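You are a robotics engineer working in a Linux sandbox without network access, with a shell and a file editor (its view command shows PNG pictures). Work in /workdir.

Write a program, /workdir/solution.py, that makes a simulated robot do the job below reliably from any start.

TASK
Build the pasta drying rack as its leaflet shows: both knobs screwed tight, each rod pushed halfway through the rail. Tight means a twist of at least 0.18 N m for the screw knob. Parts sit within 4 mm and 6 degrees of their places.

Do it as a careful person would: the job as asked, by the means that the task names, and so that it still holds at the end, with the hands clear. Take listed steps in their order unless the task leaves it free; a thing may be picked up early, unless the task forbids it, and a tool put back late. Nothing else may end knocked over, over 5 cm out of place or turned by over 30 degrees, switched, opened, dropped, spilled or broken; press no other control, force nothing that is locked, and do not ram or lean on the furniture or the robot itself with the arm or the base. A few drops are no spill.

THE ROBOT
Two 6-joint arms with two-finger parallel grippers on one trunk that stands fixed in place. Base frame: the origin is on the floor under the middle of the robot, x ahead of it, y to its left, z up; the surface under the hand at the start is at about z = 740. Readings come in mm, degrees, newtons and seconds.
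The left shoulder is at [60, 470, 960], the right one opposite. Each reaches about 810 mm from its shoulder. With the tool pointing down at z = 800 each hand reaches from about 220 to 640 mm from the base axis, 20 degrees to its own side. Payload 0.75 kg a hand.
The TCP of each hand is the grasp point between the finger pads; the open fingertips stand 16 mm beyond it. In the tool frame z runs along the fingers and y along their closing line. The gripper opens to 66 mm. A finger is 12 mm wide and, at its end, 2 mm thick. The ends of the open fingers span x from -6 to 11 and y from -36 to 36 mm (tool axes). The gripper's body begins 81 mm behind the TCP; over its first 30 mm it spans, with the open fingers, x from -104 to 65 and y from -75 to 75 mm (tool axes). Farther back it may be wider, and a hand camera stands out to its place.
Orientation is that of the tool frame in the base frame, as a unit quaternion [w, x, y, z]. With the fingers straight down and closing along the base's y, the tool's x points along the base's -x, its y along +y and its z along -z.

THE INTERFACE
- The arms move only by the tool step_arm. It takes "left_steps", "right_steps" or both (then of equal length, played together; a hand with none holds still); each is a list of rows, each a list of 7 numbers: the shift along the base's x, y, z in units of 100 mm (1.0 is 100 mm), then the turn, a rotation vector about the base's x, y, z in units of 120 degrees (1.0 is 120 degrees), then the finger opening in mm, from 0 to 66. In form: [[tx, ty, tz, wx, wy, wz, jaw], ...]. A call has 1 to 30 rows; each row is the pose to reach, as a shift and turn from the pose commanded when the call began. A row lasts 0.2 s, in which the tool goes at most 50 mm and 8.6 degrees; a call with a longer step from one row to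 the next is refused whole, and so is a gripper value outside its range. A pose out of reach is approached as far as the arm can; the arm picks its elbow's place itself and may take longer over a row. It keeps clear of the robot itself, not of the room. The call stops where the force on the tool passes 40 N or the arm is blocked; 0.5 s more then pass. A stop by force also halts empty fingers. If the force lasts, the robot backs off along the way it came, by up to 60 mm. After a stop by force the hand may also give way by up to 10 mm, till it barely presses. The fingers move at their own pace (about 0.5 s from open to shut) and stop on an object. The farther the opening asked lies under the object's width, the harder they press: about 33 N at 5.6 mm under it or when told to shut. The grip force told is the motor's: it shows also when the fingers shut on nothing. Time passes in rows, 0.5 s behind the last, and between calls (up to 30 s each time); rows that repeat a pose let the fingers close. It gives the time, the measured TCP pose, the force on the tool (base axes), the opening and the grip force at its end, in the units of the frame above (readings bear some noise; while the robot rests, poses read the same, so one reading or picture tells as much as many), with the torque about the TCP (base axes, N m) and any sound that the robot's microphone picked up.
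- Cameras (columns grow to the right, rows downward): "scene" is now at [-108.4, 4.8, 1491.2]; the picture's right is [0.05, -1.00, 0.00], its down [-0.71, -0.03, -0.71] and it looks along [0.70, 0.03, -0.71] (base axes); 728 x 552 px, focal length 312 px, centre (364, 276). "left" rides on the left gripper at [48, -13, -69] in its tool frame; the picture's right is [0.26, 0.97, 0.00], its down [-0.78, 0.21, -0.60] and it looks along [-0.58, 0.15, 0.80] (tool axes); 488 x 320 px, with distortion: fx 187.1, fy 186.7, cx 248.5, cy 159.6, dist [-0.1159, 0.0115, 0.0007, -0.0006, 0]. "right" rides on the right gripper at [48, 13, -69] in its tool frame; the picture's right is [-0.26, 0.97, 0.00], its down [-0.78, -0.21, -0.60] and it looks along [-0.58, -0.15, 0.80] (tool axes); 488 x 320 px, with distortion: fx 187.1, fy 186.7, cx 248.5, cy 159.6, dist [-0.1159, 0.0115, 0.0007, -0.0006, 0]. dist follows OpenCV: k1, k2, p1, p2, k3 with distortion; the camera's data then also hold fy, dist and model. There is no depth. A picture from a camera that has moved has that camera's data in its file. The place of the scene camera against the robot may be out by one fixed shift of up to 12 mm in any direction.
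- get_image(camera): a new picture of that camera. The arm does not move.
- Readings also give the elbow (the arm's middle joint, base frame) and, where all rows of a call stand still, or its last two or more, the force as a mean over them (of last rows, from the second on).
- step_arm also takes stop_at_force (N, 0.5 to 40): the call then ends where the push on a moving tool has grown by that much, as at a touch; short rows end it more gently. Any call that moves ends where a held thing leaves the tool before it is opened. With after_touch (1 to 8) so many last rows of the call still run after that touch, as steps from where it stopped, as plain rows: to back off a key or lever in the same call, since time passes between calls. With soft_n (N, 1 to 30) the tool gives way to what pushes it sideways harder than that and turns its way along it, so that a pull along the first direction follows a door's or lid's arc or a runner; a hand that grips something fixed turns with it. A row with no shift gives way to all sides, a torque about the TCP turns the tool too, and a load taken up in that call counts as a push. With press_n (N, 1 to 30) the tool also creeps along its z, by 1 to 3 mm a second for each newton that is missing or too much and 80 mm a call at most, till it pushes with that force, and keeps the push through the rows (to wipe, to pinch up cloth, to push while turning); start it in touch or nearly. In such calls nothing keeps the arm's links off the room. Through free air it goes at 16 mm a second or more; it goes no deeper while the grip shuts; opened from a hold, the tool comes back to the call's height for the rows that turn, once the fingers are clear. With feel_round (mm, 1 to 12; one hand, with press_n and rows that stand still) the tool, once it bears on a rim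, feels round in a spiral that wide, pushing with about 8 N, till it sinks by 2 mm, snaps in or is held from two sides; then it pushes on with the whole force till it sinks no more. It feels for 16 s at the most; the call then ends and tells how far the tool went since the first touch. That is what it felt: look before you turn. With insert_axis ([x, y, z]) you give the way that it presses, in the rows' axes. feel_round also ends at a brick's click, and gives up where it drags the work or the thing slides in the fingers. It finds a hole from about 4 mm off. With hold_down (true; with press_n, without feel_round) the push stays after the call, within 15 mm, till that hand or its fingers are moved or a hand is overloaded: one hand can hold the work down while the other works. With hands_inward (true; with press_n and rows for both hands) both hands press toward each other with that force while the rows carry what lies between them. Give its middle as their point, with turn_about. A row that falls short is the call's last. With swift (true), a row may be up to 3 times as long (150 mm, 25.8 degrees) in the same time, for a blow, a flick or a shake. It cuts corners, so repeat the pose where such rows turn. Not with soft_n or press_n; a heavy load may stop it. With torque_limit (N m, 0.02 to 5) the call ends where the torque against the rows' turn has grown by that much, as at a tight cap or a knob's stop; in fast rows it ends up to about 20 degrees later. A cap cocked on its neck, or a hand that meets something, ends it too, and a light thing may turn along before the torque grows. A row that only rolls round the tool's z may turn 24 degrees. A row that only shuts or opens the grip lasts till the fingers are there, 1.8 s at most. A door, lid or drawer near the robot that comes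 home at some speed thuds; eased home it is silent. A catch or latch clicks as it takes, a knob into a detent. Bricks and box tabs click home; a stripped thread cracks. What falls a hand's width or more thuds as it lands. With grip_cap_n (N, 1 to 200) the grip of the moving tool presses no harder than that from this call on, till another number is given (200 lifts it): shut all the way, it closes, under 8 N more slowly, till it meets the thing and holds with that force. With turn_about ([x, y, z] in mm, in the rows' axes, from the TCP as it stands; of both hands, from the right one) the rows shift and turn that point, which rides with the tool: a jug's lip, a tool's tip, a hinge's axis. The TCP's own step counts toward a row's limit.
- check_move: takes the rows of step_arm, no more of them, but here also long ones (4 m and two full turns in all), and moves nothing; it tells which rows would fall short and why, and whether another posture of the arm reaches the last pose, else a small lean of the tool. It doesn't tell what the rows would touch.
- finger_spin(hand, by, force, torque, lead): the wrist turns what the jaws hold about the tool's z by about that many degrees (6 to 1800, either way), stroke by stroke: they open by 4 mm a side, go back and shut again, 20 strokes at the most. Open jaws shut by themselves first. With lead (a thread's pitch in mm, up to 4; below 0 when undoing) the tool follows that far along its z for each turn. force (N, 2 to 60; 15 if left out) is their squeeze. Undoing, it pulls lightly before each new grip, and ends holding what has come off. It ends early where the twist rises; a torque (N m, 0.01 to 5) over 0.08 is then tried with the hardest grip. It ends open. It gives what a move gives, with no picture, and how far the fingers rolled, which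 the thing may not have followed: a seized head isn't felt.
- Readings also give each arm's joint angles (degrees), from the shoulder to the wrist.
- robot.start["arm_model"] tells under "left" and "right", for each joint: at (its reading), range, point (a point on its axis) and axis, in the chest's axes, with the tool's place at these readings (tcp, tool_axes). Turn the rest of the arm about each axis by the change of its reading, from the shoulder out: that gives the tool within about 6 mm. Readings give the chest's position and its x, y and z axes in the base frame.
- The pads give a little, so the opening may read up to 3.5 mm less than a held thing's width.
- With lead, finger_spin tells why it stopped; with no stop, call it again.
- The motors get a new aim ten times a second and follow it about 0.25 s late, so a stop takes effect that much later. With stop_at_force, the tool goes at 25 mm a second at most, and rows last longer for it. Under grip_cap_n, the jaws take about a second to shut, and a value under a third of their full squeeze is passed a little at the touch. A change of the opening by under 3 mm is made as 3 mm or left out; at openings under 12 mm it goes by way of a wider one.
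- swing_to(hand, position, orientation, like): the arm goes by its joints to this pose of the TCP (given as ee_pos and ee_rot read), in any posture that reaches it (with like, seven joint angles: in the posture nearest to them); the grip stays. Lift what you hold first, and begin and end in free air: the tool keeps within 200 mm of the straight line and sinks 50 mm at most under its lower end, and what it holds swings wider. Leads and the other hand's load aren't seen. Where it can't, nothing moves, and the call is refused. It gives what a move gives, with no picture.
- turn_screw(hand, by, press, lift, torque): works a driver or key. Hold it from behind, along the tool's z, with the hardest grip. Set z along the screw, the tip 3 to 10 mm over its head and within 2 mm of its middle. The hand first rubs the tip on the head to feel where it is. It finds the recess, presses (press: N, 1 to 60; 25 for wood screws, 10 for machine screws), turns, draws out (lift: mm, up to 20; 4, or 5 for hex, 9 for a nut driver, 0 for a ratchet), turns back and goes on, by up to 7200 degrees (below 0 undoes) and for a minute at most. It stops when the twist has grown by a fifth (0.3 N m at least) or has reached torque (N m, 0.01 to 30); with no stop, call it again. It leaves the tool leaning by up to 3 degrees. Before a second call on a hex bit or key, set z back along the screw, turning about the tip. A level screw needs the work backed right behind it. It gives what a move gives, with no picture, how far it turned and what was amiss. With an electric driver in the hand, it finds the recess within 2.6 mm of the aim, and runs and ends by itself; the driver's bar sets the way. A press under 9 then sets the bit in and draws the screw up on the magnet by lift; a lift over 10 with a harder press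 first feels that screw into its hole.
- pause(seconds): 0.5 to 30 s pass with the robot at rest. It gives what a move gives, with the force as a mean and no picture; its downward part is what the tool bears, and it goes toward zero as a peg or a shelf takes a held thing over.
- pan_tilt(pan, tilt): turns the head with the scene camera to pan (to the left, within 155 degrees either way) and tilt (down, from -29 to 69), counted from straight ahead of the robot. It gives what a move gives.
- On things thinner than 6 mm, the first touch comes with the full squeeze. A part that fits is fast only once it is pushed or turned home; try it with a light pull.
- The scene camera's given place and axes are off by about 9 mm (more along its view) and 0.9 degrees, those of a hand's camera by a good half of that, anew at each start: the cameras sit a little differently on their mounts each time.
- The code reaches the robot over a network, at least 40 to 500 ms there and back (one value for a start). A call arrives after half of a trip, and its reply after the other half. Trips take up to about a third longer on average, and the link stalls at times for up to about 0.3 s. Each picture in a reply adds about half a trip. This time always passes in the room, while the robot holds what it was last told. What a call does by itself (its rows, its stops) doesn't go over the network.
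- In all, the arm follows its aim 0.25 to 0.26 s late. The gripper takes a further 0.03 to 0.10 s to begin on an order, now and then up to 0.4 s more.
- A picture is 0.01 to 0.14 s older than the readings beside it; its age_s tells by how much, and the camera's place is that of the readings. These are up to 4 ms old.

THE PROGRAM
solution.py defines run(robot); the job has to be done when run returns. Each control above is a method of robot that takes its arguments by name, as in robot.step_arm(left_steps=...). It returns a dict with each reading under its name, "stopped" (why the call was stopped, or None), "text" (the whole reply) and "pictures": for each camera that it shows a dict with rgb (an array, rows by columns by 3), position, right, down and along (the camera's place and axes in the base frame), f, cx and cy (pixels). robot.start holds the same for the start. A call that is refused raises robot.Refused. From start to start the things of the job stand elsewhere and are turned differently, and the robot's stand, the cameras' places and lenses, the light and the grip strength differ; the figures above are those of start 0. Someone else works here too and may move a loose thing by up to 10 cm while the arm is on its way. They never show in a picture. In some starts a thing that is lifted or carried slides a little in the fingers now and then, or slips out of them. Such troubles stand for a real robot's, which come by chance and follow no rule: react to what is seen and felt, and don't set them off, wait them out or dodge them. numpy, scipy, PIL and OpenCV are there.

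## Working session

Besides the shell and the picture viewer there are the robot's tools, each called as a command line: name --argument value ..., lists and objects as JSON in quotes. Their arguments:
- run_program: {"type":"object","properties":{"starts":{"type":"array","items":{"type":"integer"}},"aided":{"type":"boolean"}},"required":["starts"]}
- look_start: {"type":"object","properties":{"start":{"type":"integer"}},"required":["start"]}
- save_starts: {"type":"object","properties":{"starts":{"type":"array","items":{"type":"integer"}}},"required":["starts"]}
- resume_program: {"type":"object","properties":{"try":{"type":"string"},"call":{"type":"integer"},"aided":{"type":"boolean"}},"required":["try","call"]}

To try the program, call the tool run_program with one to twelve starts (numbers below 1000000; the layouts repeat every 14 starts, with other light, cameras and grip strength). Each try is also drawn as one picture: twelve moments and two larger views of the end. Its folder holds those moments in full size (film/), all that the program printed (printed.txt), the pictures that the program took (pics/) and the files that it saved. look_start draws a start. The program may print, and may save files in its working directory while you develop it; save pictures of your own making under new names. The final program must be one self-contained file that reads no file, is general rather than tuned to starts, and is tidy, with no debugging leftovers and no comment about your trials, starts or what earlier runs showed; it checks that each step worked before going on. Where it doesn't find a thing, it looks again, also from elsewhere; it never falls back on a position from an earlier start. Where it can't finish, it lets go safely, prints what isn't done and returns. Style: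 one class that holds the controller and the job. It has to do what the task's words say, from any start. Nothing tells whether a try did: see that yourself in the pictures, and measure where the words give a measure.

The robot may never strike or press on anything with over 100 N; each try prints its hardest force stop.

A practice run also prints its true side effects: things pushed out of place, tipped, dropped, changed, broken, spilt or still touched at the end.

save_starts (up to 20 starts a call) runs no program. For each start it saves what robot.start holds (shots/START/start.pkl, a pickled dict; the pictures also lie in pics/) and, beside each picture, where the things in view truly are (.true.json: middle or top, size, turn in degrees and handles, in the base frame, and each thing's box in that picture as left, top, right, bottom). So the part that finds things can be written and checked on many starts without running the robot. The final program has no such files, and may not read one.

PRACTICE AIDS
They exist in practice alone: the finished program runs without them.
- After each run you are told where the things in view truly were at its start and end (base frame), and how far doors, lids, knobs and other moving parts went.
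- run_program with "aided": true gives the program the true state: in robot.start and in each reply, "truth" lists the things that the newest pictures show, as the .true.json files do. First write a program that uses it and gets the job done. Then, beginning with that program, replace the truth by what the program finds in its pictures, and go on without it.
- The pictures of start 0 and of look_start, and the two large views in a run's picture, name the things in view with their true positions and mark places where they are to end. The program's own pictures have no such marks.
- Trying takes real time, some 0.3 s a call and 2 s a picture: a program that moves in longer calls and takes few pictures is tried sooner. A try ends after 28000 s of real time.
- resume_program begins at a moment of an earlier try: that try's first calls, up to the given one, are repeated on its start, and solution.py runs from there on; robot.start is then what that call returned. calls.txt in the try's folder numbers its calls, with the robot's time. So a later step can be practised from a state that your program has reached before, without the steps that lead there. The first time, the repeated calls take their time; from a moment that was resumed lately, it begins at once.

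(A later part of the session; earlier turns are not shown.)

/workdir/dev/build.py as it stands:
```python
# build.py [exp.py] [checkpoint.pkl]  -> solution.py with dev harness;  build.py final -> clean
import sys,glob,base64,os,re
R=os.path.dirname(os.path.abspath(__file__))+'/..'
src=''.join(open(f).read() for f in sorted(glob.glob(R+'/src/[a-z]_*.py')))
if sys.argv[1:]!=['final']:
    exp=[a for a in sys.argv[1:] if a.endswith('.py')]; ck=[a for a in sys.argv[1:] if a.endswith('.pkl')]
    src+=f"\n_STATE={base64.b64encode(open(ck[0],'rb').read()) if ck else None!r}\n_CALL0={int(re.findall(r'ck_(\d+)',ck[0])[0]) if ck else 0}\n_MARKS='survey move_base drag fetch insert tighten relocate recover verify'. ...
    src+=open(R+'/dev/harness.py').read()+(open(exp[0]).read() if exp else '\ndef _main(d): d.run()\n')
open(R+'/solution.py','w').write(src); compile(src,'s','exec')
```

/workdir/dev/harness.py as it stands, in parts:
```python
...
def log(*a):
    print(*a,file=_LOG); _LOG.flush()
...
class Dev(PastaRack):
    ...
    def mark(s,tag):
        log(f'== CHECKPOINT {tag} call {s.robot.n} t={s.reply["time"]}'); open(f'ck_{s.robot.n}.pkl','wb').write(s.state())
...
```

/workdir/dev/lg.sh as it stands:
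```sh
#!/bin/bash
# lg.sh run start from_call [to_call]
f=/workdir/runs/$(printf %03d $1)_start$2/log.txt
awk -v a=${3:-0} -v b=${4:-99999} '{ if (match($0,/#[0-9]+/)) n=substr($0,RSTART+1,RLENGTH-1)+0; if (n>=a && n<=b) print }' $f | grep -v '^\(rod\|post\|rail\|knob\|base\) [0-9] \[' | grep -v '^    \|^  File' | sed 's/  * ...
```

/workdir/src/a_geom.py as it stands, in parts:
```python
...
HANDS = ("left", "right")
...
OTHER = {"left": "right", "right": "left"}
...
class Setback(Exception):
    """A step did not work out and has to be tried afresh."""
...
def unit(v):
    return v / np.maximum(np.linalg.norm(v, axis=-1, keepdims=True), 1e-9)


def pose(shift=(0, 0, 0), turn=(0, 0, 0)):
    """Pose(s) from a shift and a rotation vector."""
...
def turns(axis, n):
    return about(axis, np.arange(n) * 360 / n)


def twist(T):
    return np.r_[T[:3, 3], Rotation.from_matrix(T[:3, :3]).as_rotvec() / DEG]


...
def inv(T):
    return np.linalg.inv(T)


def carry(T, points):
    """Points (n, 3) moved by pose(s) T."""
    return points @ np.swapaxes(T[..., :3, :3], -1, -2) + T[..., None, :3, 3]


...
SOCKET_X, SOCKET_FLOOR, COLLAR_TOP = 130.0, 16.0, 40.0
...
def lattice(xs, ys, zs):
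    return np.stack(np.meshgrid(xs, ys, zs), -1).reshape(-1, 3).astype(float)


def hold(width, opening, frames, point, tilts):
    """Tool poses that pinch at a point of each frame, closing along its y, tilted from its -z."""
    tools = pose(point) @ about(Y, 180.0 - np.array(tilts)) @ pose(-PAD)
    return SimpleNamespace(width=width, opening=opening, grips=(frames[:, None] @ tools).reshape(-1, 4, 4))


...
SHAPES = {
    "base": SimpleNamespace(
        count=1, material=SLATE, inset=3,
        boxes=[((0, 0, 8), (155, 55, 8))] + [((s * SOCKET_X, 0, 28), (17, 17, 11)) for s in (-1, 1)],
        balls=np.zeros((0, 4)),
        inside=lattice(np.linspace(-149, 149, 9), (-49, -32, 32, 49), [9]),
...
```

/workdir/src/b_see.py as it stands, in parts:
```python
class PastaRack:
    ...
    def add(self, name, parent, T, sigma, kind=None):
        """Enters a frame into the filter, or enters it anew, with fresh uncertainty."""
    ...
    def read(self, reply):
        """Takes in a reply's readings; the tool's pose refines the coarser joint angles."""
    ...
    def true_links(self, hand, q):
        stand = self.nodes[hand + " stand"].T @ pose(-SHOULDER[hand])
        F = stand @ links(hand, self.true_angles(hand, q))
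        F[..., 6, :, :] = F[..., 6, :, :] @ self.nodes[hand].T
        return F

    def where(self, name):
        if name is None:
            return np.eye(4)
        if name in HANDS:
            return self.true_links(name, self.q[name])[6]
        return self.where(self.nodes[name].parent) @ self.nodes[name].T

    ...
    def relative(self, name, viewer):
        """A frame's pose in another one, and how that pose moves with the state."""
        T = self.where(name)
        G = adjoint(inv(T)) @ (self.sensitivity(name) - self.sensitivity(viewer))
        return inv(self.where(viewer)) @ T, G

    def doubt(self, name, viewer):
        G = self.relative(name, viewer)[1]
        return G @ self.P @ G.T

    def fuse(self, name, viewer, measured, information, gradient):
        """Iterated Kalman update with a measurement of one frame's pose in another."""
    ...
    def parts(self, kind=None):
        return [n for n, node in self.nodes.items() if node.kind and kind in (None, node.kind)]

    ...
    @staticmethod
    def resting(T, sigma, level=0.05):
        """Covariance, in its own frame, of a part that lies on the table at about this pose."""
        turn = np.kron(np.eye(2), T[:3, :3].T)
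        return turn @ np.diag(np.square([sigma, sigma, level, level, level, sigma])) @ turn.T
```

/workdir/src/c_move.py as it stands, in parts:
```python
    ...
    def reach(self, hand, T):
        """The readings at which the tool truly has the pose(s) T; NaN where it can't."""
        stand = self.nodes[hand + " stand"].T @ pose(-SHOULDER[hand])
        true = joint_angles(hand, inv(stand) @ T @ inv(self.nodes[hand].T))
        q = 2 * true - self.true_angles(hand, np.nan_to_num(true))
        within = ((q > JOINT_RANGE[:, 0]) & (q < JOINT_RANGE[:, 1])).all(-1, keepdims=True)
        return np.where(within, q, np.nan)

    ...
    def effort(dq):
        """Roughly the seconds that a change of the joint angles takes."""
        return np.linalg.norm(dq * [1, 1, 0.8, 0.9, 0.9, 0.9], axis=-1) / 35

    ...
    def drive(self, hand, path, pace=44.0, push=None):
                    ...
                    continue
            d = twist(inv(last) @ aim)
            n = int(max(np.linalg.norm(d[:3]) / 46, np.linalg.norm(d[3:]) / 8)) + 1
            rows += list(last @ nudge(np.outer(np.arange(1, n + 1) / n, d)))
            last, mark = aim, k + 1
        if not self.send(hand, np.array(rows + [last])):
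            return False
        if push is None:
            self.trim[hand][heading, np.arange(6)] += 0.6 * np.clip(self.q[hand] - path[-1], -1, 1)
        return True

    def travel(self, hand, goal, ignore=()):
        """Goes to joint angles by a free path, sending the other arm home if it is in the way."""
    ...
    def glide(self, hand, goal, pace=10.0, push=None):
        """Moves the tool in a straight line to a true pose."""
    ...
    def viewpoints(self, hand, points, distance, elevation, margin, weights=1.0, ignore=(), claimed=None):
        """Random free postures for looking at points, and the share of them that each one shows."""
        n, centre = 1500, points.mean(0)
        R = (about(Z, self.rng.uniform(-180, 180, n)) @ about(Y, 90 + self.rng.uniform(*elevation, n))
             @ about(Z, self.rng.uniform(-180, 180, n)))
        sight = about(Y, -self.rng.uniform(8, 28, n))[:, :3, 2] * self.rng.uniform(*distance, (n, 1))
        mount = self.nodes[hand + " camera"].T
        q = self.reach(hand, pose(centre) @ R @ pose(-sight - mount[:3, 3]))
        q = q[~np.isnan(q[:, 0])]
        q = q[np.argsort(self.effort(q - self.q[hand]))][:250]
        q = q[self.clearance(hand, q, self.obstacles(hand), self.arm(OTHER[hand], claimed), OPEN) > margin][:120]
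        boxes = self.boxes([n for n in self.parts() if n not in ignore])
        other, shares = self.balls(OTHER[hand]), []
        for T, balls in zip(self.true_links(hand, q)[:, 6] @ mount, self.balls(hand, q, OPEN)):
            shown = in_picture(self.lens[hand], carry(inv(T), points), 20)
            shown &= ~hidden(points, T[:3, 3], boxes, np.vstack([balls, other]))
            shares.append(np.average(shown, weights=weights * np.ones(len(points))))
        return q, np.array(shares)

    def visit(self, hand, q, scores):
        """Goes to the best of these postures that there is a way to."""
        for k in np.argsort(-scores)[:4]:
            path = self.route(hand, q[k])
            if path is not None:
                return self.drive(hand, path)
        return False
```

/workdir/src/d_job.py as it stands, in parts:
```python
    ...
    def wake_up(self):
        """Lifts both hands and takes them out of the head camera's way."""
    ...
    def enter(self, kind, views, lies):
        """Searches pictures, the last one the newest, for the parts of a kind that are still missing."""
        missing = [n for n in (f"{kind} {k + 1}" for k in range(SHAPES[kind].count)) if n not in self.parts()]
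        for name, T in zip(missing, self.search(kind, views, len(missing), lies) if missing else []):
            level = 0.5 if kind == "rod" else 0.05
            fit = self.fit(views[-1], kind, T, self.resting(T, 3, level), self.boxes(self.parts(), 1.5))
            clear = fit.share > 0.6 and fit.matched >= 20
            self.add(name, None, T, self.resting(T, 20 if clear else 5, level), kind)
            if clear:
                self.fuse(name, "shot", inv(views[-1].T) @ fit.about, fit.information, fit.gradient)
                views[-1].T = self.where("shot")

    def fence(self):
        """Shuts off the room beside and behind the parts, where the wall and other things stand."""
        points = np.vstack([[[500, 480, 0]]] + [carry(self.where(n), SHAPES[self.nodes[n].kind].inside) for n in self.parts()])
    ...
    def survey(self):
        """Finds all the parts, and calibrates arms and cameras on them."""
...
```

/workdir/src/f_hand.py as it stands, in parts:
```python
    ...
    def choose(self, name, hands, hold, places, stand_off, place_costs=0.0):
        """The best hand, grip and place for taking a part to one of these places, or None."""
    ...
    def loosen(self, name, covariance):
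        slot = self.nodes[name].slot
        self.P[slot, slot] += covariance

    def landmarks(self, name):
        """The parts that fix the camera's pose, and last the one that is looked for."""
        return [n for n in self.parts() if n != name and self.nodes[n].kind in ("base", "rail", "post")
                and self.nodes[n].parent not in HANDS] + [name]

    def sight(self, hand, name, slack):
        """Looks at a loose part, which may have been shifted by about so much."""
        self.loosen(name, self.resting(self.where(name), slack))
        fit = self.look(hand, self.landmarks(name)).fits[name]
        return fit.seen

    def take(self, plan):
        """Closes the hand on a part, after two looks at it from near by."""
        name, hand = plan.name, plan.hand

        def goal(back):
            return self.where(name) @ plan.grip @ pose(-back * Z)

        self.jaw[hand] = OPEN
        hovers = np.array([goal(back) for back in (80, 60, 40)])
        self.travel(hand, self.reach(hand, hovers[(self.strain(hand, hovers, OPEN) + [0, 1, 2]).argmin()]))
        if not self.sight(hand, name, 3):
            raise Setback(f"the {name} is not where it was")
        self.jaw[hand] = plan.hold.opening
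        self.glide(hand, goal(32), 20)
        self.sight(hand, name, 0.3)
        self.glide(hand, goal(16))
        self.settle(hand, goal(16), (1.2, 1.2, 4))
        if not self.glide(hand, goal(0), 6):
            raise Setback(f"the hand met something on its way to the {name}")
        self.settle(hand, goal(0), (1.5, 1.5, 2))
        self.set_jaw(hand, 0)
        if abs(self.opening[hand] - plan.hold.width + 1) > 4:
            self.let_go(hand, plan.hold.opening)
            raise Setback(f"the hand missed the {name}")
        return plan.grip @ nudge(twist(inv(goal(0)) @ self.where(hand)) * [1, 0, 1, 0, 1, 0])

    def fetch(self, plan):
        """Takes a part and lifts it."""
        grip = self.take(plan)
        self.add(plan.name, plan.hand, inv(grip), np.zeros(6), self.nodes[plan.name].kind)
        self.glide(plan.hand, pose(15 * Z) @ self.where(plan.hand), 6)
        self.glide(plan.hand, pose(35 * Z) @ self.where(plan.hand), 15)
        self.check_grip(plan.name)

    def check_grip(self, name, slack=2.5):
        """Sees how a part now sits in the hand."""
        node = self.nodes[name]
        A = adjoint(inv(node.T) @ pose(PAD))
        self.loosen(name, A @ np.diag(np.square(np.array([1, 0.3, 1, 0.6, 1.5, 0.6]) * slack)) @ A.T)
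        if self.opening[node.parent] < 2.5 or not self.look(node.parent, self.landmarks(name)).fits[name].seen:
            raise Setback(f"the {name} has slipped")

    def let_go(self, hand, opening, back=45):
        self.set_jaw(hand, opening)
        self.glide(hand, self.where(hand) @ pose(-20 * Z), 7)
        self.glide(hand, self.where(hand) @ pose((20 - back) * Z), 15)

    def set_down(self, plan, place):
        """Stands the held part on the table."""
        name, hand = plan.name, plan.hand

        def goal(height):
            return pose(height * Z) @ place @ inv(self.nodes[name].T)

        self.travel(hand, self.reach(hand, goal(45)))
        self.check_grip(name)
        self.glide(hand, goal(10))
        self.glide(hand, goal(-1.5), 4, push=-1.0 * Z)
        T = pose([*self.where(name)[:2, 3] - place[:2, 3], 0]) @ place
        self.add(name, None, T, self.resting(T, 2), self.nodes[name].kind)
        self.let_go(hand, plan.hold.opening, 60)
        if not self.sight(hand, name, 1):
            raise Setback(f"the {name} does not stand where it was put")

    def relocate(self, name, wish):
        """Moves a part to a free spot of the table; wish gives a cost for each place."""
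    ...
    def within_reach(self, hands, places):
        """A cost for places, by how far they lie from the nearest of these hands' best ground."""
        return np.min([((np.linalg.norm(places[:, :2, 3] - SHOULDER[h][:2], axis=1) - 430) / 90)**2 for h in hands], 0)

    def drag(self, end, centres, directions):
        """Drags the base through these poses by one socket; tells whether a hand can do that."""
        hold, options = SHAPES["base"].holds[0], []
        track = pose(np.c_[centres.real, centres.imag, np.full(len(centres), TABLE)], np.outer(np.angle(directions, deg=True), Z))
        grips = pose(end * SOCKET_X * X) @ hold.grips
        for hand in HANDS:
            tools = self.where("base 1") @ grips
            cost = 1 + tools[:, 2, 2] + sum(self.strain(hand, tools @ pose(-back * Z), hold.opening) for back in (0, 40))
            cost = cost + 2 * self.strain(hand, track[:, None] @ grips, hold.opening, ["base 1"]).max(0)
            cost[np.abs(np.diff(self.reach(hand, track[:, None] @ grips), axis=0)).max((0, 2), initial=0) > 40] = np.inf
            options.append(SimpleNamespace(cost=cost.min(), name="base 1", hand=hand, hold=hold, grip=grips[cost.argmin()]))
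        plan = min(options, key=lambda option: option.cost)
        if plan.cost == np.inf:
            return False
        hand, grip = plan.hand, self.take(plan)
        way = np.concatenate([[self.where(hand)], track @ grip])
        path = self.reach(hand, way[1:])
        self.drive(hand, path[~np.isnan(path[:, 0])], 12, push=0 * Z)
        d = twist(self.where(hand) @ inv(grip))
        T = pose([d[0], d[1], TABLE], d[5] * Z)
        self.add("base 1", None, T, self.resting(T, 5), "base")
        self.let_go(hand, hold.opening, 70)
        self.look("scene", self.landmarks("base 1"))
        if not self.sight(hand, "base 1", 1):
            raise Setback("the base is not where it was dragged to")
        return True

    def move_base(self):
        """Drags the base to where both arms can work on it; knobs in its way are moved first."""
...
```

```bash
cd /workdir; python3 - <<'EOF'
import re
def sub(f,a,b):
    s=open(f).read(); assert s.count(a)==1,(f,a,s.count(a)); open(f,'w').write(s.replace(a,b))
sub('src/c_move.py','+= 0.6 * np.clip','+= 0.4 * np.clip')
sub('src/f_hand.py','''        self.loosen(name, self.resting(self.where(name), slack))
        fit = self.look(hand, self.landmarks(name)).fits[name]
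        return fit.seen
''','''        self.loosen(name, self.resting(self.where(name), slack, spin=slack * (3 if name.startswith("post") else 1)))
        if not self.look(hand, self.landmarks(name)).fits[name].seen:
            raise Setback(f"the {name} is not where it was")
''')
sub('src/b_see.py','''    def resting(T, sigma, level=0.05):''','''    def resting(T, sigma, level=0.05, spin=None):''')
sub('src/b_see.py','level, level, level, sigma]))','level, level, level, spin or sigma]))')
sub('src/f_hand.py','''        if not self.sight(hand, name, 3):
            raise Setback(f"the {name} is not where it was")
''','''        self.sight(hand, name, 3)
''')
sub('src/f_hand.py','''        if not self.sight(hand, name, 1):
            raise Setback(f"the {name} does not stand where it was put")
''','''        self.sight(hand, name, 1)
''')
sub('src/f_hand.py','''        if not self.sight(hand, "base 1", 1):
            raise Setback("the base is not where it was dragged to")
''','''        self.sight(hand, "base 1", 1)
''')
sub('src/f_hand.py','''        if self.opening[node.parent] < 2.5 or not self.look(node.parent, self.landmarks(name)).fits[name].seen:
''','''        seen = self.look(node.parent, self.landmarks(name)).fits[name].seen
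        if self.opening[node.parent] < 2.5 or not (seen or node.kind == "knob"):
''')
sub('src/d_job.py','''            if clear:
                self.fuse(name, "shot", inv(views[-1].T) @ fit.about, fit.information, fit.gradient)
                views[-1].T = self.where("shot")
''','''            if clear:
                self.fuse(name, "shot", inv(views[-1].T) @ fit.about, fit.information, fit.gradient)
                views[-1].T = self.where("shot")
        if 0 < len(set(missing) & set(self.parts())) < len(missing):
            self.enter(kind, views, lies)
''')
sub('src/c_move.py','''        return q, np.array(shares)
''','''        return q, np.array(shares)
''')
EOF
cat > src/g_build.py <<'EOF'

    # ------------------------------------------------------------ putting parts together

    def watch(self, hand, points, claimed, way):
        """Posts a hand where its camera shows points from another side than the working hand's does."""
        q, shares = self.viewpoints(hand, points, (130, 240), (15, 60), 25, claimed=claimed)
        if len(q):
            centre = points.mean(0)
            own = unit(self.where(OTHER[hand] + " camera")[:3, 3] - centre)
            sights = (self.true_links(hand, q)[:, 6] @ self.nodes[hand + " camera"].T)[:, :3, 3] - centre
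            across = np.abs(unit(sights) @ unit(np.cross(own, way)))
            self.visit(hand, q, 2 * shares + across - np.linalg.norm(sights, axis=1) / 300 - 0.1 * self.effort(q - self.q[hand]))

    def offset(self, name, host, seat):
        """How far a part is from its seat, as a twist in the seat's frame."""
        return twist(inv(self.where(host) @ seat) @ self.where(name))

    def insert(self, plan, host, seat, way, depth, mouth):
        """Slides the held part along a way (in the host's frame), by this depth, into its seat."""
        name, hand = plan.name, plan.hand

        def goal(left):
            return self.where(host) @ pose(-left * way) @ seat @ inv(self.nodes[name].T)

        def look():
            self.check_grip(name, 0.3)
            self.look(OTHER[hand], self.landmarks(name))
            log("   offset", self.offset(name, host, seat), "sd", np.sqrt(np.diag(self.doubt(name, host))).round(2).tolist())

        self.travel(hand, self.reach(hand, goal(depth + 35)))
        self.check_grip(name)
        claimed = self.reach(hand, np.array([goal(depth + 35), goal(0), goal(0) @ pose(-45 * Z)]))
        self.watch(OTHER[hand], carry(self.where(host), mouth), claimed[~np.isnan(claimed[:, 0])], self.where(host)[:3, :3] @ way)
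        self.glide(hand, goal(depth + 16))
        look()
        self.glide(hand, goal(depth + 5), 6)
        look()
        self.glide(hand, goal(depth - 6), 3)
        look()
        self.glide(hand, goal(-4), 5, push=0 * Z)
        look()
        self.glide(hand, goal(-4), 5, push=-8 * Z)
        look()
        self.glide(hand, self.where(hand), 5, push=0 * Z)
        self.let_go(hand, plan.hold.opening, 50)
        G = self.relative(name, host)[0]
        self.add(name, host, G, [1, 1, 2, 1, 1, 1], self.nodes[name].kind)
        self.look(hand, self.landmarks(name))
        self.look(OTHER[hand], self.landmarks(name))
        log("   final", self.offset(name, host, seat))

    def loose(self, kind):
        return [n for n in self.parts(kind) if self.nodes[n].parent is None]

    def set_post(self):
        base = self.where("base 1")
        taken = [np.sign(self.nodes[n].T[0, 3]) for n in self.parts("post") if self.nodes[n].parent == "base 1"]
        seats = np.concatenate([pose((s * SOCKET_X, 0, SOCKET_FLOOR)) @ turns(Z, 4) for s in (-1, 1) if s not in taken])
        places, depth = base @ seats, COLLAR_TOP - SOCKET_FLOOR
        plans = [self.choose(n, HANDS, SHAPES["post"].holds[0], places, (depth + 35) * Z, -places[:, 1, 3] / 100) for n in self.loose("post")]
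        plan = min(filter(None, plans), key=lambda p: p.cost, default=None)
        if plan is None:
            name = min(self.loose("post"), key=lambda n: self.within_reach(HANDS, self.where(n)[None])[0])
            return self.relocate(name, lambda places: self.within_reach(["right"], places))
        seat = seats[plan.place]
        self.fetch(plan)
        self.insert(plan, "base 1", seat, -Z, depth, carry(seat, lattice((-25, 25), (-25, 25), (depth + 2, depth + 40))))
EOF
cat > dev/e1.py <<'EOF'
def _main(d):
    d.wake_up(); d.survey(); d.move_base()
    for _ in range(4):
        if d.loose('post'): d.mark('set_post'); d.set_post()
EOF
python3 dev/build.py dev/e1.py
```

```text
(no output)
```

run_program --starts '[0,5,2,8]' --aided true

```text
start 0: the program ran to its end; ended at 180 s after 128 calls; force stops 0; side effects: none; picture: runs/011_start0/film.png
truly, at the start (base frame, mm): slate base middle [381.0, 98.0, 760.0], turned 124.0 degrees; square post middle [473.0, -149.0, 832.0], turned -120.0 degrees; square post middle [626.0, -43.0, 832.0], turned -69.0 degrees; drilled rail middle [549.0, -213.0, 752.0], turned -179.0 degrees; drying rod middle [476.0, 519.0, 758.0], turned -80.0 degrees; drying rod middle [481.0, 489.0, 758.0], turned -80.0 degrees; drying rod middle [487.0, 460.0, 758.0], turned -80.0 degrees; drying rod middle [492.0, 430.0, 758.0], turned -80.0 degrees; drying rod middle [497.0, 401.0, 758.0], turned -80.0 degrees; drying rod middle [502.0, 371.0, 758.0], turned -80.0 degrees; drying rod middle [508.0, 342.0, 758.0], turned -80.0 degrees; screw knob middle [580.0, -296.0, 754.0], turned -12.0 degrees; screw knob middle [588.0, 80.0, 754.0], turned 60.0 degrees; icing nozzle middle [457.0, -525.0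, 760.0], turned -90.0 degrees; cookie press caddy middle [500.0, -720.0, 754.0], turned -90.0 degrees; icing nozzle middle [445.0, -470.0, 760.0], turned -90.0 degrees
truly, at the end (base frame, mm): slate base middle [357.0, 19.0, 760.0], turned 81.0 degrees; square post middle [378.0, 147.0, 850.0], turned -9.0 degrees; square post middle [336.0, -110.0, 850.0], turned -99.0 degrees; drilled rail middle [549.0, -213.0, 752.0], turned -179.0 degrees; drying rod middle [476.0, 519.0, 758.0], turned -80.0 degrees; drying rod middle [481.0, 489.0, 758.0], turned -80.0 degrees; drying rod middle [487.0, 460.0, 758.0], turned -80.0 degrees; drying rod middle [492.0, 430.0, 758.0], turned -80.0 degrees; drying rod middle [497.0, 401.0, 758.0], turned -80.0 degrees; drying rod middle [502.0, 371.0, 758.0], turned -80.0 degrees; drying rod middle [508.0, 342.0, 758.0], turned -80.0 degrees; screw knob middle [580.0, -296.0, 754.0], turned -12.0 degrees; screw knob middle [588.0, 80.0, 754.0], turned 60.0 degrees; icing nozzle middle [445.0, -360.0, 760.0], turned -90.0 degrees; icing nozzle middle [457.0, -415.0, 760.0], turned -90.0 degrees; icing nozzle middle [445.0, -470.0, 760.0], turned -90.0 degrees
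real 234 cpu 26

start 5: the program ran to its end; ended at 138 s after 69 calls; force stops 0; side effects: none; picture: runs/011_start5/film.png
truly, at the start (base frame, mm): slate base middle [554.0, -66.0, 760.0], turned -16.0 degrees; square post middle [641.0, -197.0, 832.0], turned -88.0 degrees; square post middle [711.0, -238.0, 832.0], turned -82.0 degrees; drilled rail middle [585.0, -329.0, 752.0], turned -174.0 degrees; drying rod middle [469.0, 290.0, 758.0], turned -72.0 degrees; drying rod middle [478.0, 261.0, 758.0], turned -72.0 degrees; drying rod middle [488.0, 233.0, 758.0], turned -72.0 degrees; drying rod middle [497.0, 204.0, 758.0], turned -72.0 degrees; drying rod middle [507.0, 176.0, 758.0], turned -72.0 degrees; drying rod middle [516.0, 147.0, 758.0], turned -72.0 degrees; drying rod middle [526.0, 119.0, 758.0], turned -72.0 degrees; screw knob middle [484.0, -210.0, 754.0], turned -160.0 degrees; screw knob middle [588.0, -233.0, 754.0], turned -52.0 degrees; rod rest middle [497.0, 206.0, 749.0], turned -72.0 degrees; icing nozzle middle [495.0, -460.0, 760.0], turned -90.0 degrees; icing nozzle middle [507.0, -515.0, 760.0], turned -90.0 degrees
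truly, at the end (base frame, mm): slate base middle [408.0, 0.0, 760.0], turned -33.0 degrees; square post middle [641.0, -197.0, 832.0], turned -88.0 degrees; square post middle [711.0, -238.0, 832.0], turned -82.0 degrees; drilled rail middle [585.0, -329.0, 752.0], turned -174.0 degrees; drying rod middle [469.0, 290.0, 758.0], turned -72.0 degrees; drying rod middle [478.0, 261.0, 758.0], turned -72.0 degrees; drying rod middle [488.0, 233.0, 758.0], turned -72.0 degrees; drying rod middle [497.0, 204.0, 758.0], turned -72.0 degrees; drying rod middle [507.0, 176.0, 758.0], turned -72.0 degrees; drying rod middle [516.0, 147.0, 758.0], turned -72.0 degrees; drying rod middle [526.0, 119.0, 758.0], turned -72.0 degrees; screw knob middle [484.0, -210.0, 754.0], turned -160.0 degrees; screw knob middle [588.0, -233.0, 754.0], turned -52.0 degrees; rod rest middle [497.0, 206.0, 749.0], turned -72.0 degrees; icing nozzle middle [495.0, -460.0, 760.0], turned -90.0 degrees; pasta rack leaflet middle [848.0, 136.0, 873.0], turned -93.0 degrees
^^^^^^^^^^^
  File "solution.py", line 1333, in g
    s.mark(name+' '+' '.join(x for x in a if isinstance(x,str))); return f(s,*a,**k)
                                                                         ~^^^^^^^^^^
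  File "solution.py", line 1178, in drag
    hand, grip = plan.hand, self.take(plan)
                            ~~~~~~~~~^^^^^^
  File "solution.py", line 1095, in take
    self.sight(hand, name, 0.3)
    ~~~~~~~~~~^^^^^^^^^^^^^^^^^
  File "solution.py", line 1080, in sight
    raise Setback(f"the {name} is not where it was")
<run_path>.Setback: the base 1 is not where it was

real 161 cpu 27

start 2: the program ran to its end; ended at 152 s after 70 calls; force stops 0; side effects: none; picture: runs/011_start2/film.png
truly, at the start (base frame, mm): slate base middle [473.0, -69.0, 760.0], turned 176.0 degrees; square post middle [579.0, -178.0, 832.0], turned -87.0 degrees; square post middle [698.0, -142.0, 832.0], turned -91.0 degrees; drilled rail middle [671.0, -256.0, 752.0], turned -4.0 degrees; drying rod middle [383.0, 453.0, 758.0], turned -71.0 degrees; drying rod middle [393.0, 425.0, 758.0], turned -71.0 degrees; drying rod middle [402.0, 397.0, 758.0], turned -71.0 degrees; drying rod middle [412.0, 368.0, 758.0], turned -71.0 degrees; drying rod middle [421.0, 340.0, 758.0], turned -71.0 degrees; drying rod middle [431.0, 311.0, 758.0], turned -71.0 degrees; drying rod middle [441.0, 283.0, 758.0], turned -71.0 degrees; screw knob middle [424.0, 46.0, 754.0], turned 103.0 degrees; screw knob middle [324.0, -195.0, 754.0], turned -35.0 degrees; rod rest middle [411.0, 370.0, 749.0], turned -71.0 degrees; icing nozzle middle [445.0, -410.0, 760.0], turned -90.0 degrees; icing nozzle middle [457.0, -465.0, 760.0], turned -90.0 degrees
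truly, at the end (base frame, mm): slate base middle [439.0, 53.0, 760.0], turned 134.0 degrees; square post middle [579.0, -178.0, 832.0], turned -87.0 degrees; square post middle [698.0, -142.0, 832.0], turned -91.0 degrees; drilled rail middle [671.0, -256.0, 752.0], turned -4.0 degrees; drying rod middle [383.0, 453.0, 758.0], turned -71.0 degrees; drying rod middle [393.0, 425.0, 758.0], turned -71.0 degrees; drying rod middle [402.0, 397.0, 758.0], turned -71.0 degrees; drying rod middle [412.0, 368.0, 758.0], turned -71.0 degrees; drying rod middle [421.0, 340.0, 758.0], turned -71.0 degrees; drying rod middle [431.0, 311.0, 758.0], turned -71.0 degrees; drying rod middle [441.0, 283.0, 758.0], turned -71.0 degrees; screw knob middle [420.0, -285.0, 754.0], turned -10.0 degrees; screw knob middle [324.0, -195.0, 754.0], turned -35.0 degrees; rod rest middle [411.0, 370.0, 749.0], turned -71.0 degrees; pasta rack leaflet middle [797.0, 116.0, 873.0], turned -85.0 degrees; icing nozzle middle [445.0, -410.0, 760.0], turned -90.0 degrees
^^^^^^^^^^^
  File "solution.py", line 1333, in g
    s.mark(name+' '+' '.join(x for x in a if isinstance(x,str))); return f(s,*a,**k)
                                                                         ~^^^^^^^^^^
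  File "solution.py", line 1178, in drag
    hand, grip = plan.hand, self.take(plan)
                            ~~~~~~~~~^^^^^^
  File "solution.py", line 1095, in take
    self.sight(hand, name, 0.3)
    ~~~~~~~~~~^^^^^^^^^^^^^^^^^
  File "solution.py", line 1080, in sight
    raise Setback(f"the {name} is not where it was")
<run_path>.Setback: the base 1 is not where it was

real 172 cpu 22

start 8: the program ran to its end; ended at 144 s after 72 calls; force stops 0; side effects: none; picture: runs/011_start8/film.png
truly, at the start (base frame, mm): slate base middle [608.0, 33.0, 760.0], turned -60.0 degrees; square post middle [527.0, -194.0, 832.0], turned -123.0 degrees; square post middle [662.0, -240.0, 832.0], turned -123.0 degrees; drilled rail middle [553.0, -326.0, 752.0], turned 6.0 degrees; drying rod middle [525.0, 429.0, 758.0], turned -126.0 degrees; drying rod middle [508.0, 405.0, 758.0], turned -126.0 degrees; drying rod middle [490.0, 381.0, 758.0], turned -126.0 degrees; drying rod middle [472.0, 357.0, 758.0], turned -126.0 degrees; drying rod middle [454.0, 333.0, 758.0], turned -126.0 degrees; drying rod middle [437.0, 308.0, 758.0], turned -126.0 degrees; drying rod middle [419.0, 284.0, 758.0], turned -126.0 degrees; screw knob middle [404.0, -95.0, 754.0], turned -109.0 degrees; screw knob middle [392.0, -1.0, 754.0], turned 119.0 degrees; rod rest middle [473.0, 358.0, 749.0], turned -126.0 degrees; icing nozzle middle [495.0, -410.0, 760.0], turned -90.0 degrees
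truly, at the end (base frame, mm): slate base middle [608.0, 33.0, 760.0], turned -60.0 degrees; square post middle [527.0, -194.0, 832.0], turned -123.0 degrees; square post middle [662.0, -240.0, 832.0], turned -123.0 degrees; drilled rail middle [553.0, -326.0, 752.0], turned 6.0 degrees; drying rod middle [525.0, 429.0, 758.0], turned -126.0 degrees; drying rod middle [508.0, 405.0, 758.0], turned -126.0 degrees; drying rod middle [490.0, 381.0, 758.0], turned -126.0 degrees; drying rod middle [472.0, 357.0, 758.0], turned -126.0 degrees; drying rod middle [454.0, 333.0, 758.0], turned -126.0 degrees; drying rod middle [437.0, 308.0, 758.0], turned -126.0 degrees; drying rod middle [419.0, 284.0, 758.0], turned -126.0 degrees; screw knob middle [472.0, -296.0, 754.0], turned -54.0 degrees; screw knob middle [390.0, -219.0, 754.0], turned 40.0 degrees; icing nozzle middle [495.0, -410.0, 760.0], turned -90.0 degrees; icing nozzle middle [507.0, -465.0, 760.0], turned -90.0 degrees; icing nozzle middle [495.0, -520.0, 760.0], turned -90.0 degrees
le "solution.py", line 1333, in g
    s.mark(name+' '+' '.join(x for x in a if isinstance(x,str))); return f(s,*a,**k)
                                                                         ~^^^^^^^^^^
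  File "solution.py", line 1158, in relocate
    self.set_down(plan, places[best[plan.place]])
    ~~~~~~~~~~~~~^^^^^^^^^^^^^^^^^^^^^^^^^^^^^^^^
  File "solution.py", line 1143, in set_down
    self.sight(hand, name, 1)
    ~~~~~~~~~~^^^^^^^^^^^^^^^
  File "solution.py", line 1080, in sight
    raise Setback(f"the {name} is not where it was")
<run_path>.Setback: the knob 1 is not where it was

real 174 cpu 24
```

```bash
cd /workdir; dev/lg.sh 11 0 55 | cut -c1-200
```

```text
 #56 drive left t=104.8 (1.5) at [376.4 150.7 799.4] err [-0.4 1.3 -1.7] dq [-0.1 0.2 0.1 0 0 -0.2] F [-0.2, -0.3, -4.5] w 55.7 
 #57 drive left t=106.8 (2.0) at [376.8 151.5 847.9] err [0.1 1.3 -1.5] dq [-0.1 0.1 0.2 -0.2 -0.1 -0.1] F [-1.1, 1.4, -4.3] w 55.7 
 #58 look scene dcam [-0.1 0.3 -0.1 0 0 0] rail1:43/46 post2:105/106 base1:169/195
 #59 look left dcam [0.2 -0.1 0.1 -0.1 0 -0] rail1:39/50 post1:57/67 base1:147/211
== CHECKPOINT set_post call 59 t=106.8
== CHECKPOINT fetch call 59 t=106.8
 #60 drive right t=109.8 (3.0) at [422.5 -118.5 933.4] err [0.1 0.8 -0.7] dq [-0.1 0.1 -0.1 0.4 -0.2 -0.2] F [-4.4, -8.8, -0.6] w 65.5 
 #61 look right dcam [0 -0.2 -0.2 0.2 0 0] rail1:74/87 post2:59/69 post1:65/81
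 #62 drive right t=111.5 (1.7) at [447.8 -134.6 897.6] err [-0.9 -0.4 0.2] dq [0 -0.1 0.1 0.4 0.1 0.2] F [-0.2, 1.4, 3.2] w 49.6 
 #63 look right dcam [0 0.1 0.1 0 0 -0] rail1:66/77 post2:51/57 post1:60/75
 #64 drive right t=112.9 (1.4) at [456.7 -139.3 884.7] err [-1 -0.1 -0.4] dq [0 -0.1 0.1 0.3 0 -0] F [0.1, 1.3, 3.2] w 49.6 
 #65 drive right t=114.3 (1.4) at [466.7 -144.7 872.4] err [0 -0.3 -0.5] dq [0 0.1 0 -0.2 0.1 0.2] F [-1.4, -1.4, 2.2] w 49.6 
 #67 drive right t=117.2 (1.4) at [466.1 -144.3 885.1] err [-0.7 0.5 -2] dq [0 0.1 0.1 0.3 -0.3 -0.2] F [0.2, 0.0, -5.1] w 25.2 
 #68 drive right t=118.8 (1.6) at [466.5 -144.4 918.8] err [0.4 -0.2 -1.3] dq [0 0.1 0 0 -0.1 0.1] F [0.5, -0.2, -5.7] w 25.2 
 #69 look right dcam [0 0 -0.2 0.1 0 0] rail1:40/44 post2:48/48 post1:36/52
== CHECKPOINT insert base 1 call 69 t=118.8
 #70 drive left t=122.4 (3.6) at [355.7 420.5 1173.7] err [0.4 -0.1 0.2] dq [0 0.1 -0.1 0 0.1 0.1] F [1.9, 0.0, -4.3] w 55.7 
 #71 drive right t=127.1 (4.7) at [373.8 143.2 944.8] err [0.7 0.8 -2.7] dq [0 0.3 -0.1 -0.1 -0.4 -0.2] F [2.7, 4.3, 1.5] w 25.2 
 #72 look right dcam [0 0 0 0 0 -0] post1:45/54(1.7mm,0.7d)
 #73 drive left t=130.8 (3.7) at [399 259.7 844.4] err [0.3 0 -0.4] dq [0 0 -0.1 -0.1 -0.1 0] F [1.7, -0.6, 2.4] w 55.7 
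 #74 drive right t=132.0 (1.2) at [372.3 141.9 927.8] err [-0.6 -0.5 -1.3] dq [0 0.1 -0.1 0.1 0.3 -0.4] F [1.2, 1.4, 2.5] w 25.2 
 #75 look right dcam [0 0.1 0 0 0 0] post1:43/53(1.3mm,0.8d)
 #76 look left dcam [0.6 0.3 -0.3 0.1 0 -0.1] base1:115/154 post2:39/39 post1:89/96
 offset [1.8 -0.8 38.2 0.2 -0.7 -0.1] sd [1.03, 0.34, 0.47, 0.14, 0.43, 0.79]
 #77 drive right t=133.6 (1.6) at [373 141 918.1] err [-0.4 -1 -0.5] dq [0.1 0.1 -0.3 -0.7 0.7 0.5] F [1.1, 2.6, 3.2] w 25.2 
 #78 look right dcam [0 0.1 0 0 0 -0] post1:43/54
 #79 look left dcam [0.2 0.2 0 0 0 0] base1:107/151 post2:38/38 post1:93/97
 offset [3.1 0 28.6 0.1 -0.7 -0.1] sd [0.84, 0.29, 0.42, 0.14, 0.38, 0.65]
 #80 drive right t=135.7 (2.1) at [373.4 141.9 907.1] err [-0.2 -0.4 -0.5] dq [0.1 -0.1 0.1 -0.3 0 0.3] F [0.1, 0.6, 2.7] w 25.2 
 #81 look right dcam [0 0 0 0 0 -0] post1:44/53
 #82 look left dcam [0.1 0.1 0 0 0 0] base1:107/150 post2:38/38 post1:77/79
 offset [0.3 0.1 17.5 0 0.1 -0.2] sd [1.03, 0.28, 0.4, 0.14, 0.41, 0.61]
 #83 drive right t=137.9 (2.2) at [374.2 143.3 890.7] err [0.7 0.9 4.9] dq [0 -0.5 0.3 0.1 -0.5 0.3] F [2.2, 1.2, 8.2] w 25.2 
 #84 look right dcam [0 -0.1 0.1 0 0 -0] post1:44/51(1.4mm,0.7d)
 #85 look left dcam [0 0 0 0 0 -0] base1:103/146 post2:38/38 post1:59/66
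 offset [-1 0.6 1.1 0 -0.1 -0.4] sd [1.07, 0.28, 0.38, 0.14, 0.41, 0.6]
 #86 drive right t=139.6 (1.7) at [373.8 142.1 890.1] err [0.3 0 4.5] dq [-0.1 -0.4 0 0.3 0.1 -0] F [5.9, 8.2, 21.0] w 25.2 
 #87 look right dcam [0 -0.1 0.1 0 0 -0] post1:43/51(1.5mm,0.7d)
 #88 look left dcam [0 0 0 0 0 0] base1:107/149 post2:38/38 post1:59/66
 offset [0.2 0.3 0.9 0 -0.2 -0.1] sd [1.03, 0.28, 0.37, 0.14, 0.39, 0.59]
 #89 drive right t=141.0 (1.4) at [374.5 143 890.3] err [0.6 0.7 0.3] dq [-0.1 0 0.3 0.8 -0.6 -0.4] F [5.2, 6.2, 8.4] w 25.2 
 #91 drive right t=143.5 (1.4) at [371.9 128.8 903.7] err [-0.7 0.2 0.9] dq [-0.1 0 -0.2 0.5 0.4 -0.3] F [9.4, 14.3, -1.0] w 50.2 
 #92 drive right t=145.1 (1.6) at [369.5 109.7 926.5] err [0.3 0.6 0.3] dq [0 0.1 -0.1 0 -0.1 -0] F [9.7, 12.9, -1.9] w 50.2 
 #93 look right dcam [0 0 0 0 0 -0] post1:18/63w36!
 #94 look left dcam [0 0 0 0 0 0] base1:110/170 rail1:2/22! post2:37/37 post1:39/108w15!
 final [32.1 -0.3 37.4 -0.5 0.2 -0.1]
== CHECKPOINT set_post call 94 t=145.1
== CHECKPOINT fetch call 94 t=145.1
 #95 drive right t=150.6 (5.5) at [571.3 -62.8 934.3] err [0.2 -1.3 0.2] dq [0 0 -0.1 -0.3 0.4 -0] F [0.6, 1.4, 2.3] w 66.1 
 #96 look right dcam [0.2 -0.2 -0.1 0 0 0.1] rail1:43/43 post2:78/79
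 #97 drive right t=152.2 (1.6) at [597.8 -50.7 898.7] err [-1.2 0.1 1.3] dq [0 -0.4 0.6 0.4 -0.3 -0.2] F [-10.8, -9.1, -0.9] w 49.9 
 #98 look right dcam [0.1 0.2 0 0 0 -0] rail1:39/39 post2:73/73
 #99 drive right t=153.6 (1.4) at [608.4 -46.3 886.3] err [-0.2 0.8 1.1] dq [0 -0.1 -0.1 0.3 0 -0.4] F [-12.5, -11.0, 0.1] w 49.9 
 #100 drive right t=155.0 (1.4) at [617.4 -42.5 873.5] err [-0.7 0.9 0.6] dq [0.1 0 -0.2 -0.1 0.3 0.2] F [-13.8, -11.4, 0.0] w 49.9 
 #102 drive right t=157.4 (1.4) at [618.5 -43 889.6] err [0.8 -0.1 1.1] dq [-0.1 0 -0.1 0.1 -0.1 -0.1] F [0.7, 0.6, -5.7] w 25.2 
 #103 drive right t=159.1 (1.7) at [618.8 -43.2 923.5] err [0.3 -0.2 -1.1] dq [0 0.2 -0.3 0.1 0.2 -0.2] F [-0.4, 0.0, -5.3] w 25.2 
 #104 look right dcam [0 0 0 0 0 0] rail1:31/31 post2:52/55(1.4mm,0.6d)
== CHECKPOINT insert base 1 call 104 t=159.1
 #105 drive right t=161.9 (2.8) at [328.1 -108.5 948.6] err [-0.1 -0.4 -0.2] dq [-0.1 -0.2 0.3 0.2 -0.4 -0.5] F [5.2, 9.2, -3.0] w 25.2 
 #106 look right dcam [0 0.1 0 0 0 -0] rail1:46/46 post2:45/53
 #107 drive left t=164.9 (3.0) at [404.4 -28 874.8] err [-0.3 0.7 -0.7] dq [0 0 0 -0.2 0.2 0.1] F [-8.7, 7.9, 1.2] w 55.7 
 #108 drive right t=166.2 (1.3) at [327.5 -107.8 928.3] err [-1.2 0.3 -1.7] dq [0.1 0.1 0.2 0.1 -0.2 0.1] F [0.4, 1.2, 1.5] w 25.2 
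 #109 look right dcam [0 0 0 0 0 0] rail1:44/46 post2:43/53
 #110 look left dcam [0.7 0.5 -0.2 0 0.1 0.1] base1:65/73 rail1:96/124 post2:94/98(0.8mm,1.0d)
 offset [2.5 -0.3 37.8 -0.1 -0.6 0.8] sd [0.31, 0.5, 0.36, 0.17, 0.14, 0.72]
 #111 drive right t=167.8 (1.6) at [328.5 -108.1 918.4] err [0 0.1 -0.7] dq [0 0.1 0 -0.1 -0.1 0] F [0.6, 1.5, 3.0] w 25.2 
 #112 look right dcam [0 0 0 0 0 -0] rail1:41/44 post2:44/54
 #113 look left dcam [0.1 0 0.1 0 0 0] base1:66/73 rail1:93/124 post2:87/93
 offset [0.1 0 28.5 0 0 -0.2] sd [0.28, 0.44, 0.33, 0.16, 0.13, 0.57]
 #114 drive right t=169.9 (2.1) at [328.6 -107.4 908] err [0 0.8 0.1] dq [0.1 0.2 -0.3 0 0.3 0] F [0.7, 1.1, 2.9] w 25.2 
 #115 look right dcam [0 0 0 0 0 0] rail1:43/45 post2:45/53
 #116 look left dcam [0 0 -0.1 0 0 0] base1:66/72 rail1:90/124 post2:67/74
 offset [0.3 -0.3 17.9 0.2 -0.1 -0.1] sd [0.28, 0.45, 0.32, 0.16, 0.13, 0.54]
 #117 drive right t=172.2 (2.3) at [328.8 -107.4 891] err [0.3 0.7 4.9] dq [0.1 -0.5 -0.2 -0.1 0.3 -0.5] F [-1.7, -0.7, 10.5] w 25.2 
 #118 look right dcam [0 0.1 0.1 0 0 -0] rail1:44/46 post2:43/53
 #119 look left dcam [0 0 0 0 0 0] base1:66/72 rail1:93/124 post2:52/66
 offset [0 -0.7 1.1 0 0 0.3] sd [0.31, 0.46, 0.35, 0.17, 0.16, 0.55]
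 #120 drive right t=173.8 (1.6) at [328.9 -107.5 890.6] err [0.3 0.7 4.7] dq [0 -0.6 0 -0.1 0.1 -0.6] F [0.0, 3.4, 24.4] w 25.2 
 #121 look right dcam [0 0 0 0 0 -0] rail1:45/46 post2:43/54
 #122 look left dcam [-0.1 -0.2 0 0.1 0 -0] base1:65/71 rail1:87/124 post2:55/66
 offset [-0.1 -0.4 0.9 0.1 0 0.5] sd [0.3, 0.46, 0.36, 0.17, 0.15, 0.54]
 #123 drive right t=175.5 (1.7) at [328.9 -107.4 890.6] err [0.1 0.2 -0] dq [0 0 0 -0.1 -0.1 -0.1] F [-0.4, 0.2, 5.4] w 25.2 
 #125 drive right t=177.9 (1.4) at [315.7 -105.7 906.1] err [0.5 0.1 1] dq [0 0 -0.1 -0.2 0.2 0.2] F [0.1, -0.1, -5.0] w 50.2 
 #126 drive right t=179.5 (1.6) at [296.5 -103.4 928.8] err [0.4 -0.4 0] dq [0 0 0.1 -0.1 0 0.2] F [0.7, -0.6, -5.3] w 50.2 
 #127 look right dcam [0.1 0 0 0 0.1 -0] base1:12/12 rail1:39/40 post2:19/65w58!
 #128 look left dcam [0 0 0 0 0 0] base1:65/88 rail1:92/124 post2:3/65w38!
 final [31.8 0.3 39.1 0.1 0.2 0.3]
== CHECKPOINT end call 128 t=179.5
```

```bash
cd /workdir; dev/lg.sh 11 5 62 | cut -c1-200; dev/lg.sh 11 2 64 | cut -c1-200;  dev/lg.sh 11 8 63 | cut -c1-200
```

```text
 #62 drive left t=127.6 (1.4) at [289.2 73.6 800.9] err [-0.5 -1.2 -0] dq [0.2 0 0 -0.4 -0.2 0.5] F [3.6, -6.7, -4.0] w 55.5 
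 #63 drive left t=129.6 (2.0) at [280.9 79.2 849.8] err [-0.7 0.5 -0.3] dq [0 0.1 -0.2 0.2 0.6 -0.2] F [2.6, -3.8, -3.7] w 55.5 
 #64 look scene dcam [0.3 0.4 0 0 0 0] rail1:118/124 post1:76/107 post2:57/65 base1:152/182(1.3mm,0.2d)
 #65 look left dcam [0.1 -0.2 0.2 0 0 -0] rail1:49/52 post1:86/108 base1:155/216
== CHECKPOINT drag call 65 t=129.6
 #66 drive right t=136.1 (6.5) at [508.2 -81.8 864.7] err [1.4 1.8 4.1] dq [0.2 0.2 -1.1 -0.3 0.6 0.5] F [-10.8, -9.3, 0.1] w 65.6 
 #67 look right dcam [0.1 0.3 0 0.1 -0.1 -0.1] post1:69/82 base1:89/113(1.7mm,0.0d)
 #68 drive right t=138.0 (1.9) at [510.5 -77.5 810.3] err [-1.3 0.6 -3] dq [0.2 0.2 0.2 -0.3 -0.3 0.5] F [-7.0, -6.1, 2.3] w 55.5 
 #69 look right dcam [0 -0.2 -0.1 0 0 0] post1:45/49 base1:58/93w12!
Traceback (most recent call last):
<run_path>.Setback: the base 1 is not where it was

== CHECKPOINT end call 69 t=138.0
 #64 drive left t=142.8 (2.3) at [373.8 168 844.5] err [0.5 0.6 -1.2] dq [-0.2 0.1 0.1 0.2 -0.1 -0.4] F [-1.1, 1.2, -4.6] w 55.7 
 #65 look scene dcam [-0.5 -0.5 0.2 0 0 0] rail1:107/124 post1:94/107 post2:100/106 base1:199/219(2.0mm,0.6d)
 #66 look left dcam [0.3 0.1 -0.4 0 0.1 0.1] post1:27/39 base1:135/192(1.0mm,0.1d)
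== CHECKPOINT drag call 66 t=142.8
 #67 drive right t=148.7 (5.9) at [509.7 -62.1 857.7] err [2.2 2 1.1] dq [0 0.5 -1.2 -0.1 0.5 0.2] F [-4.9, -4.7, 1.6] w 65.9 
 #68 look right dcam [-0.7 -0.1 -0.1 0 0 0.1] rail1:19/19 post1:51/62 post2:30/32 base1:72/90
 #69 drive right t=151.0 (2.3) at [519.3 -53.2 810.2] err [-0.8 -0.3 -1.3] dq [0 -0.1 0.5 0.2 -0.4 -0.3] F [-8.5, -7.9, 2.3] w 56.0 
 #70 look right dcam [0 0.1 0 0 0 -0] post1:29/30 base1:57/85w15!
Traceback (most recent call last):
<run_path>.Setback: the base 1 is not where it was

== CHECKPOINT end call 70 t=151.0
 #63 look right dcam [-0.1 0 0 0 0 0] knob1:27/33(1.0mm,0.3d)
 #65 drive right t=136.1 (12.6) at [478.4 -294 815.6] err [3.3 0.2 0.5] dq [-0.1 0.3 -0.7 0 0.2 -0] F [0.2, 0.9, 1.8] w 30.1 
 #66 look right dcam [0 0 0 0 0 0] knob1:27/33
 #67 drive right t=138.1 (2.0) at [475.2 -294.4 780.8] err [0.5 -0.4 1] dq [-0.2 0 -0.2 0.4 0.3 -0.1] F [2.0, 0.1, 3.1] w 30.1 
 #68 drive right t=139.7 (1.6) at [474.9 -294.6 771.3] err [0.2 -0.6 3] dq [-0.2 -0.4 0 0.3 0.4 0.1] F [-3.3, -2.0, 10.0] w 30.1 
 #70 drive right t=142.2 (1.4) at [473.8 -293.6 787.2] err [-0.5 0.3 -0.4] dq [0.1 -0.1 0.2 0 -0.3 0] F [5.2, 2.6, -4.8] w 52.0 
 #71 drive right t=144.0 (1.8) at [472.5 -293.1 826.4] err [-0.8 0.8 -0.8] dq [0.1 0 0.1 0 -0.1 0] F [-0.1, 0.2, -5.2] w 52.0 
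 #72 look right dcam [0 0 0 0 0 0] knob1:23/50!
Traceback (most recent call last):
<run_path>.Setback: the knob 1 is not where it was

== CHECKPOINT end call 72 t=144.0
```

```bash
cd /workdir/dev; cat v.py; python3 v.py 3 1.3 11:0:63,69,78,79,112,113 11:5:69 11:2:70 11:8:72
```

```text
# v.py cols zoom run:start:n[,n..] ...   -> m.png (logged fits)
import sys
from off import *
ims=[]
for a in sys.argv[3:]:
    r,s,ns=a.split(':')
    for n in ns.split(','):
        c,v=load_photo(int(r),int(s),int(n)); f=f'{rd(int(r),int(s))}/fit_{int(n):03d}.pkl'
        res=pickle.load(open(f,'rb'))[2] if os.path.exists(f) else {}
        im=overlay(v,res,int(sys.argv[2])); cv2.putText(im,f'{s}:{n}',(5,20),0,.6,(255,0,0),2); ims.append(im)
grid(ims,int(sys.argv[1]),D+'/m.png')Traceback (most recent call last):
  File "/workdir/dev/v.py", line 10, in <module>
    im=overlay(v,res,int(sys.argv[2])); cv2.putText(im,f'{s}:{n}',(5,20),0,.6,(255,0,0),2); ims.append(im)
                     ~~~^^^^^^^^^^^^^
ValueError: invalid literal for int() with base 10: '1.3'
```

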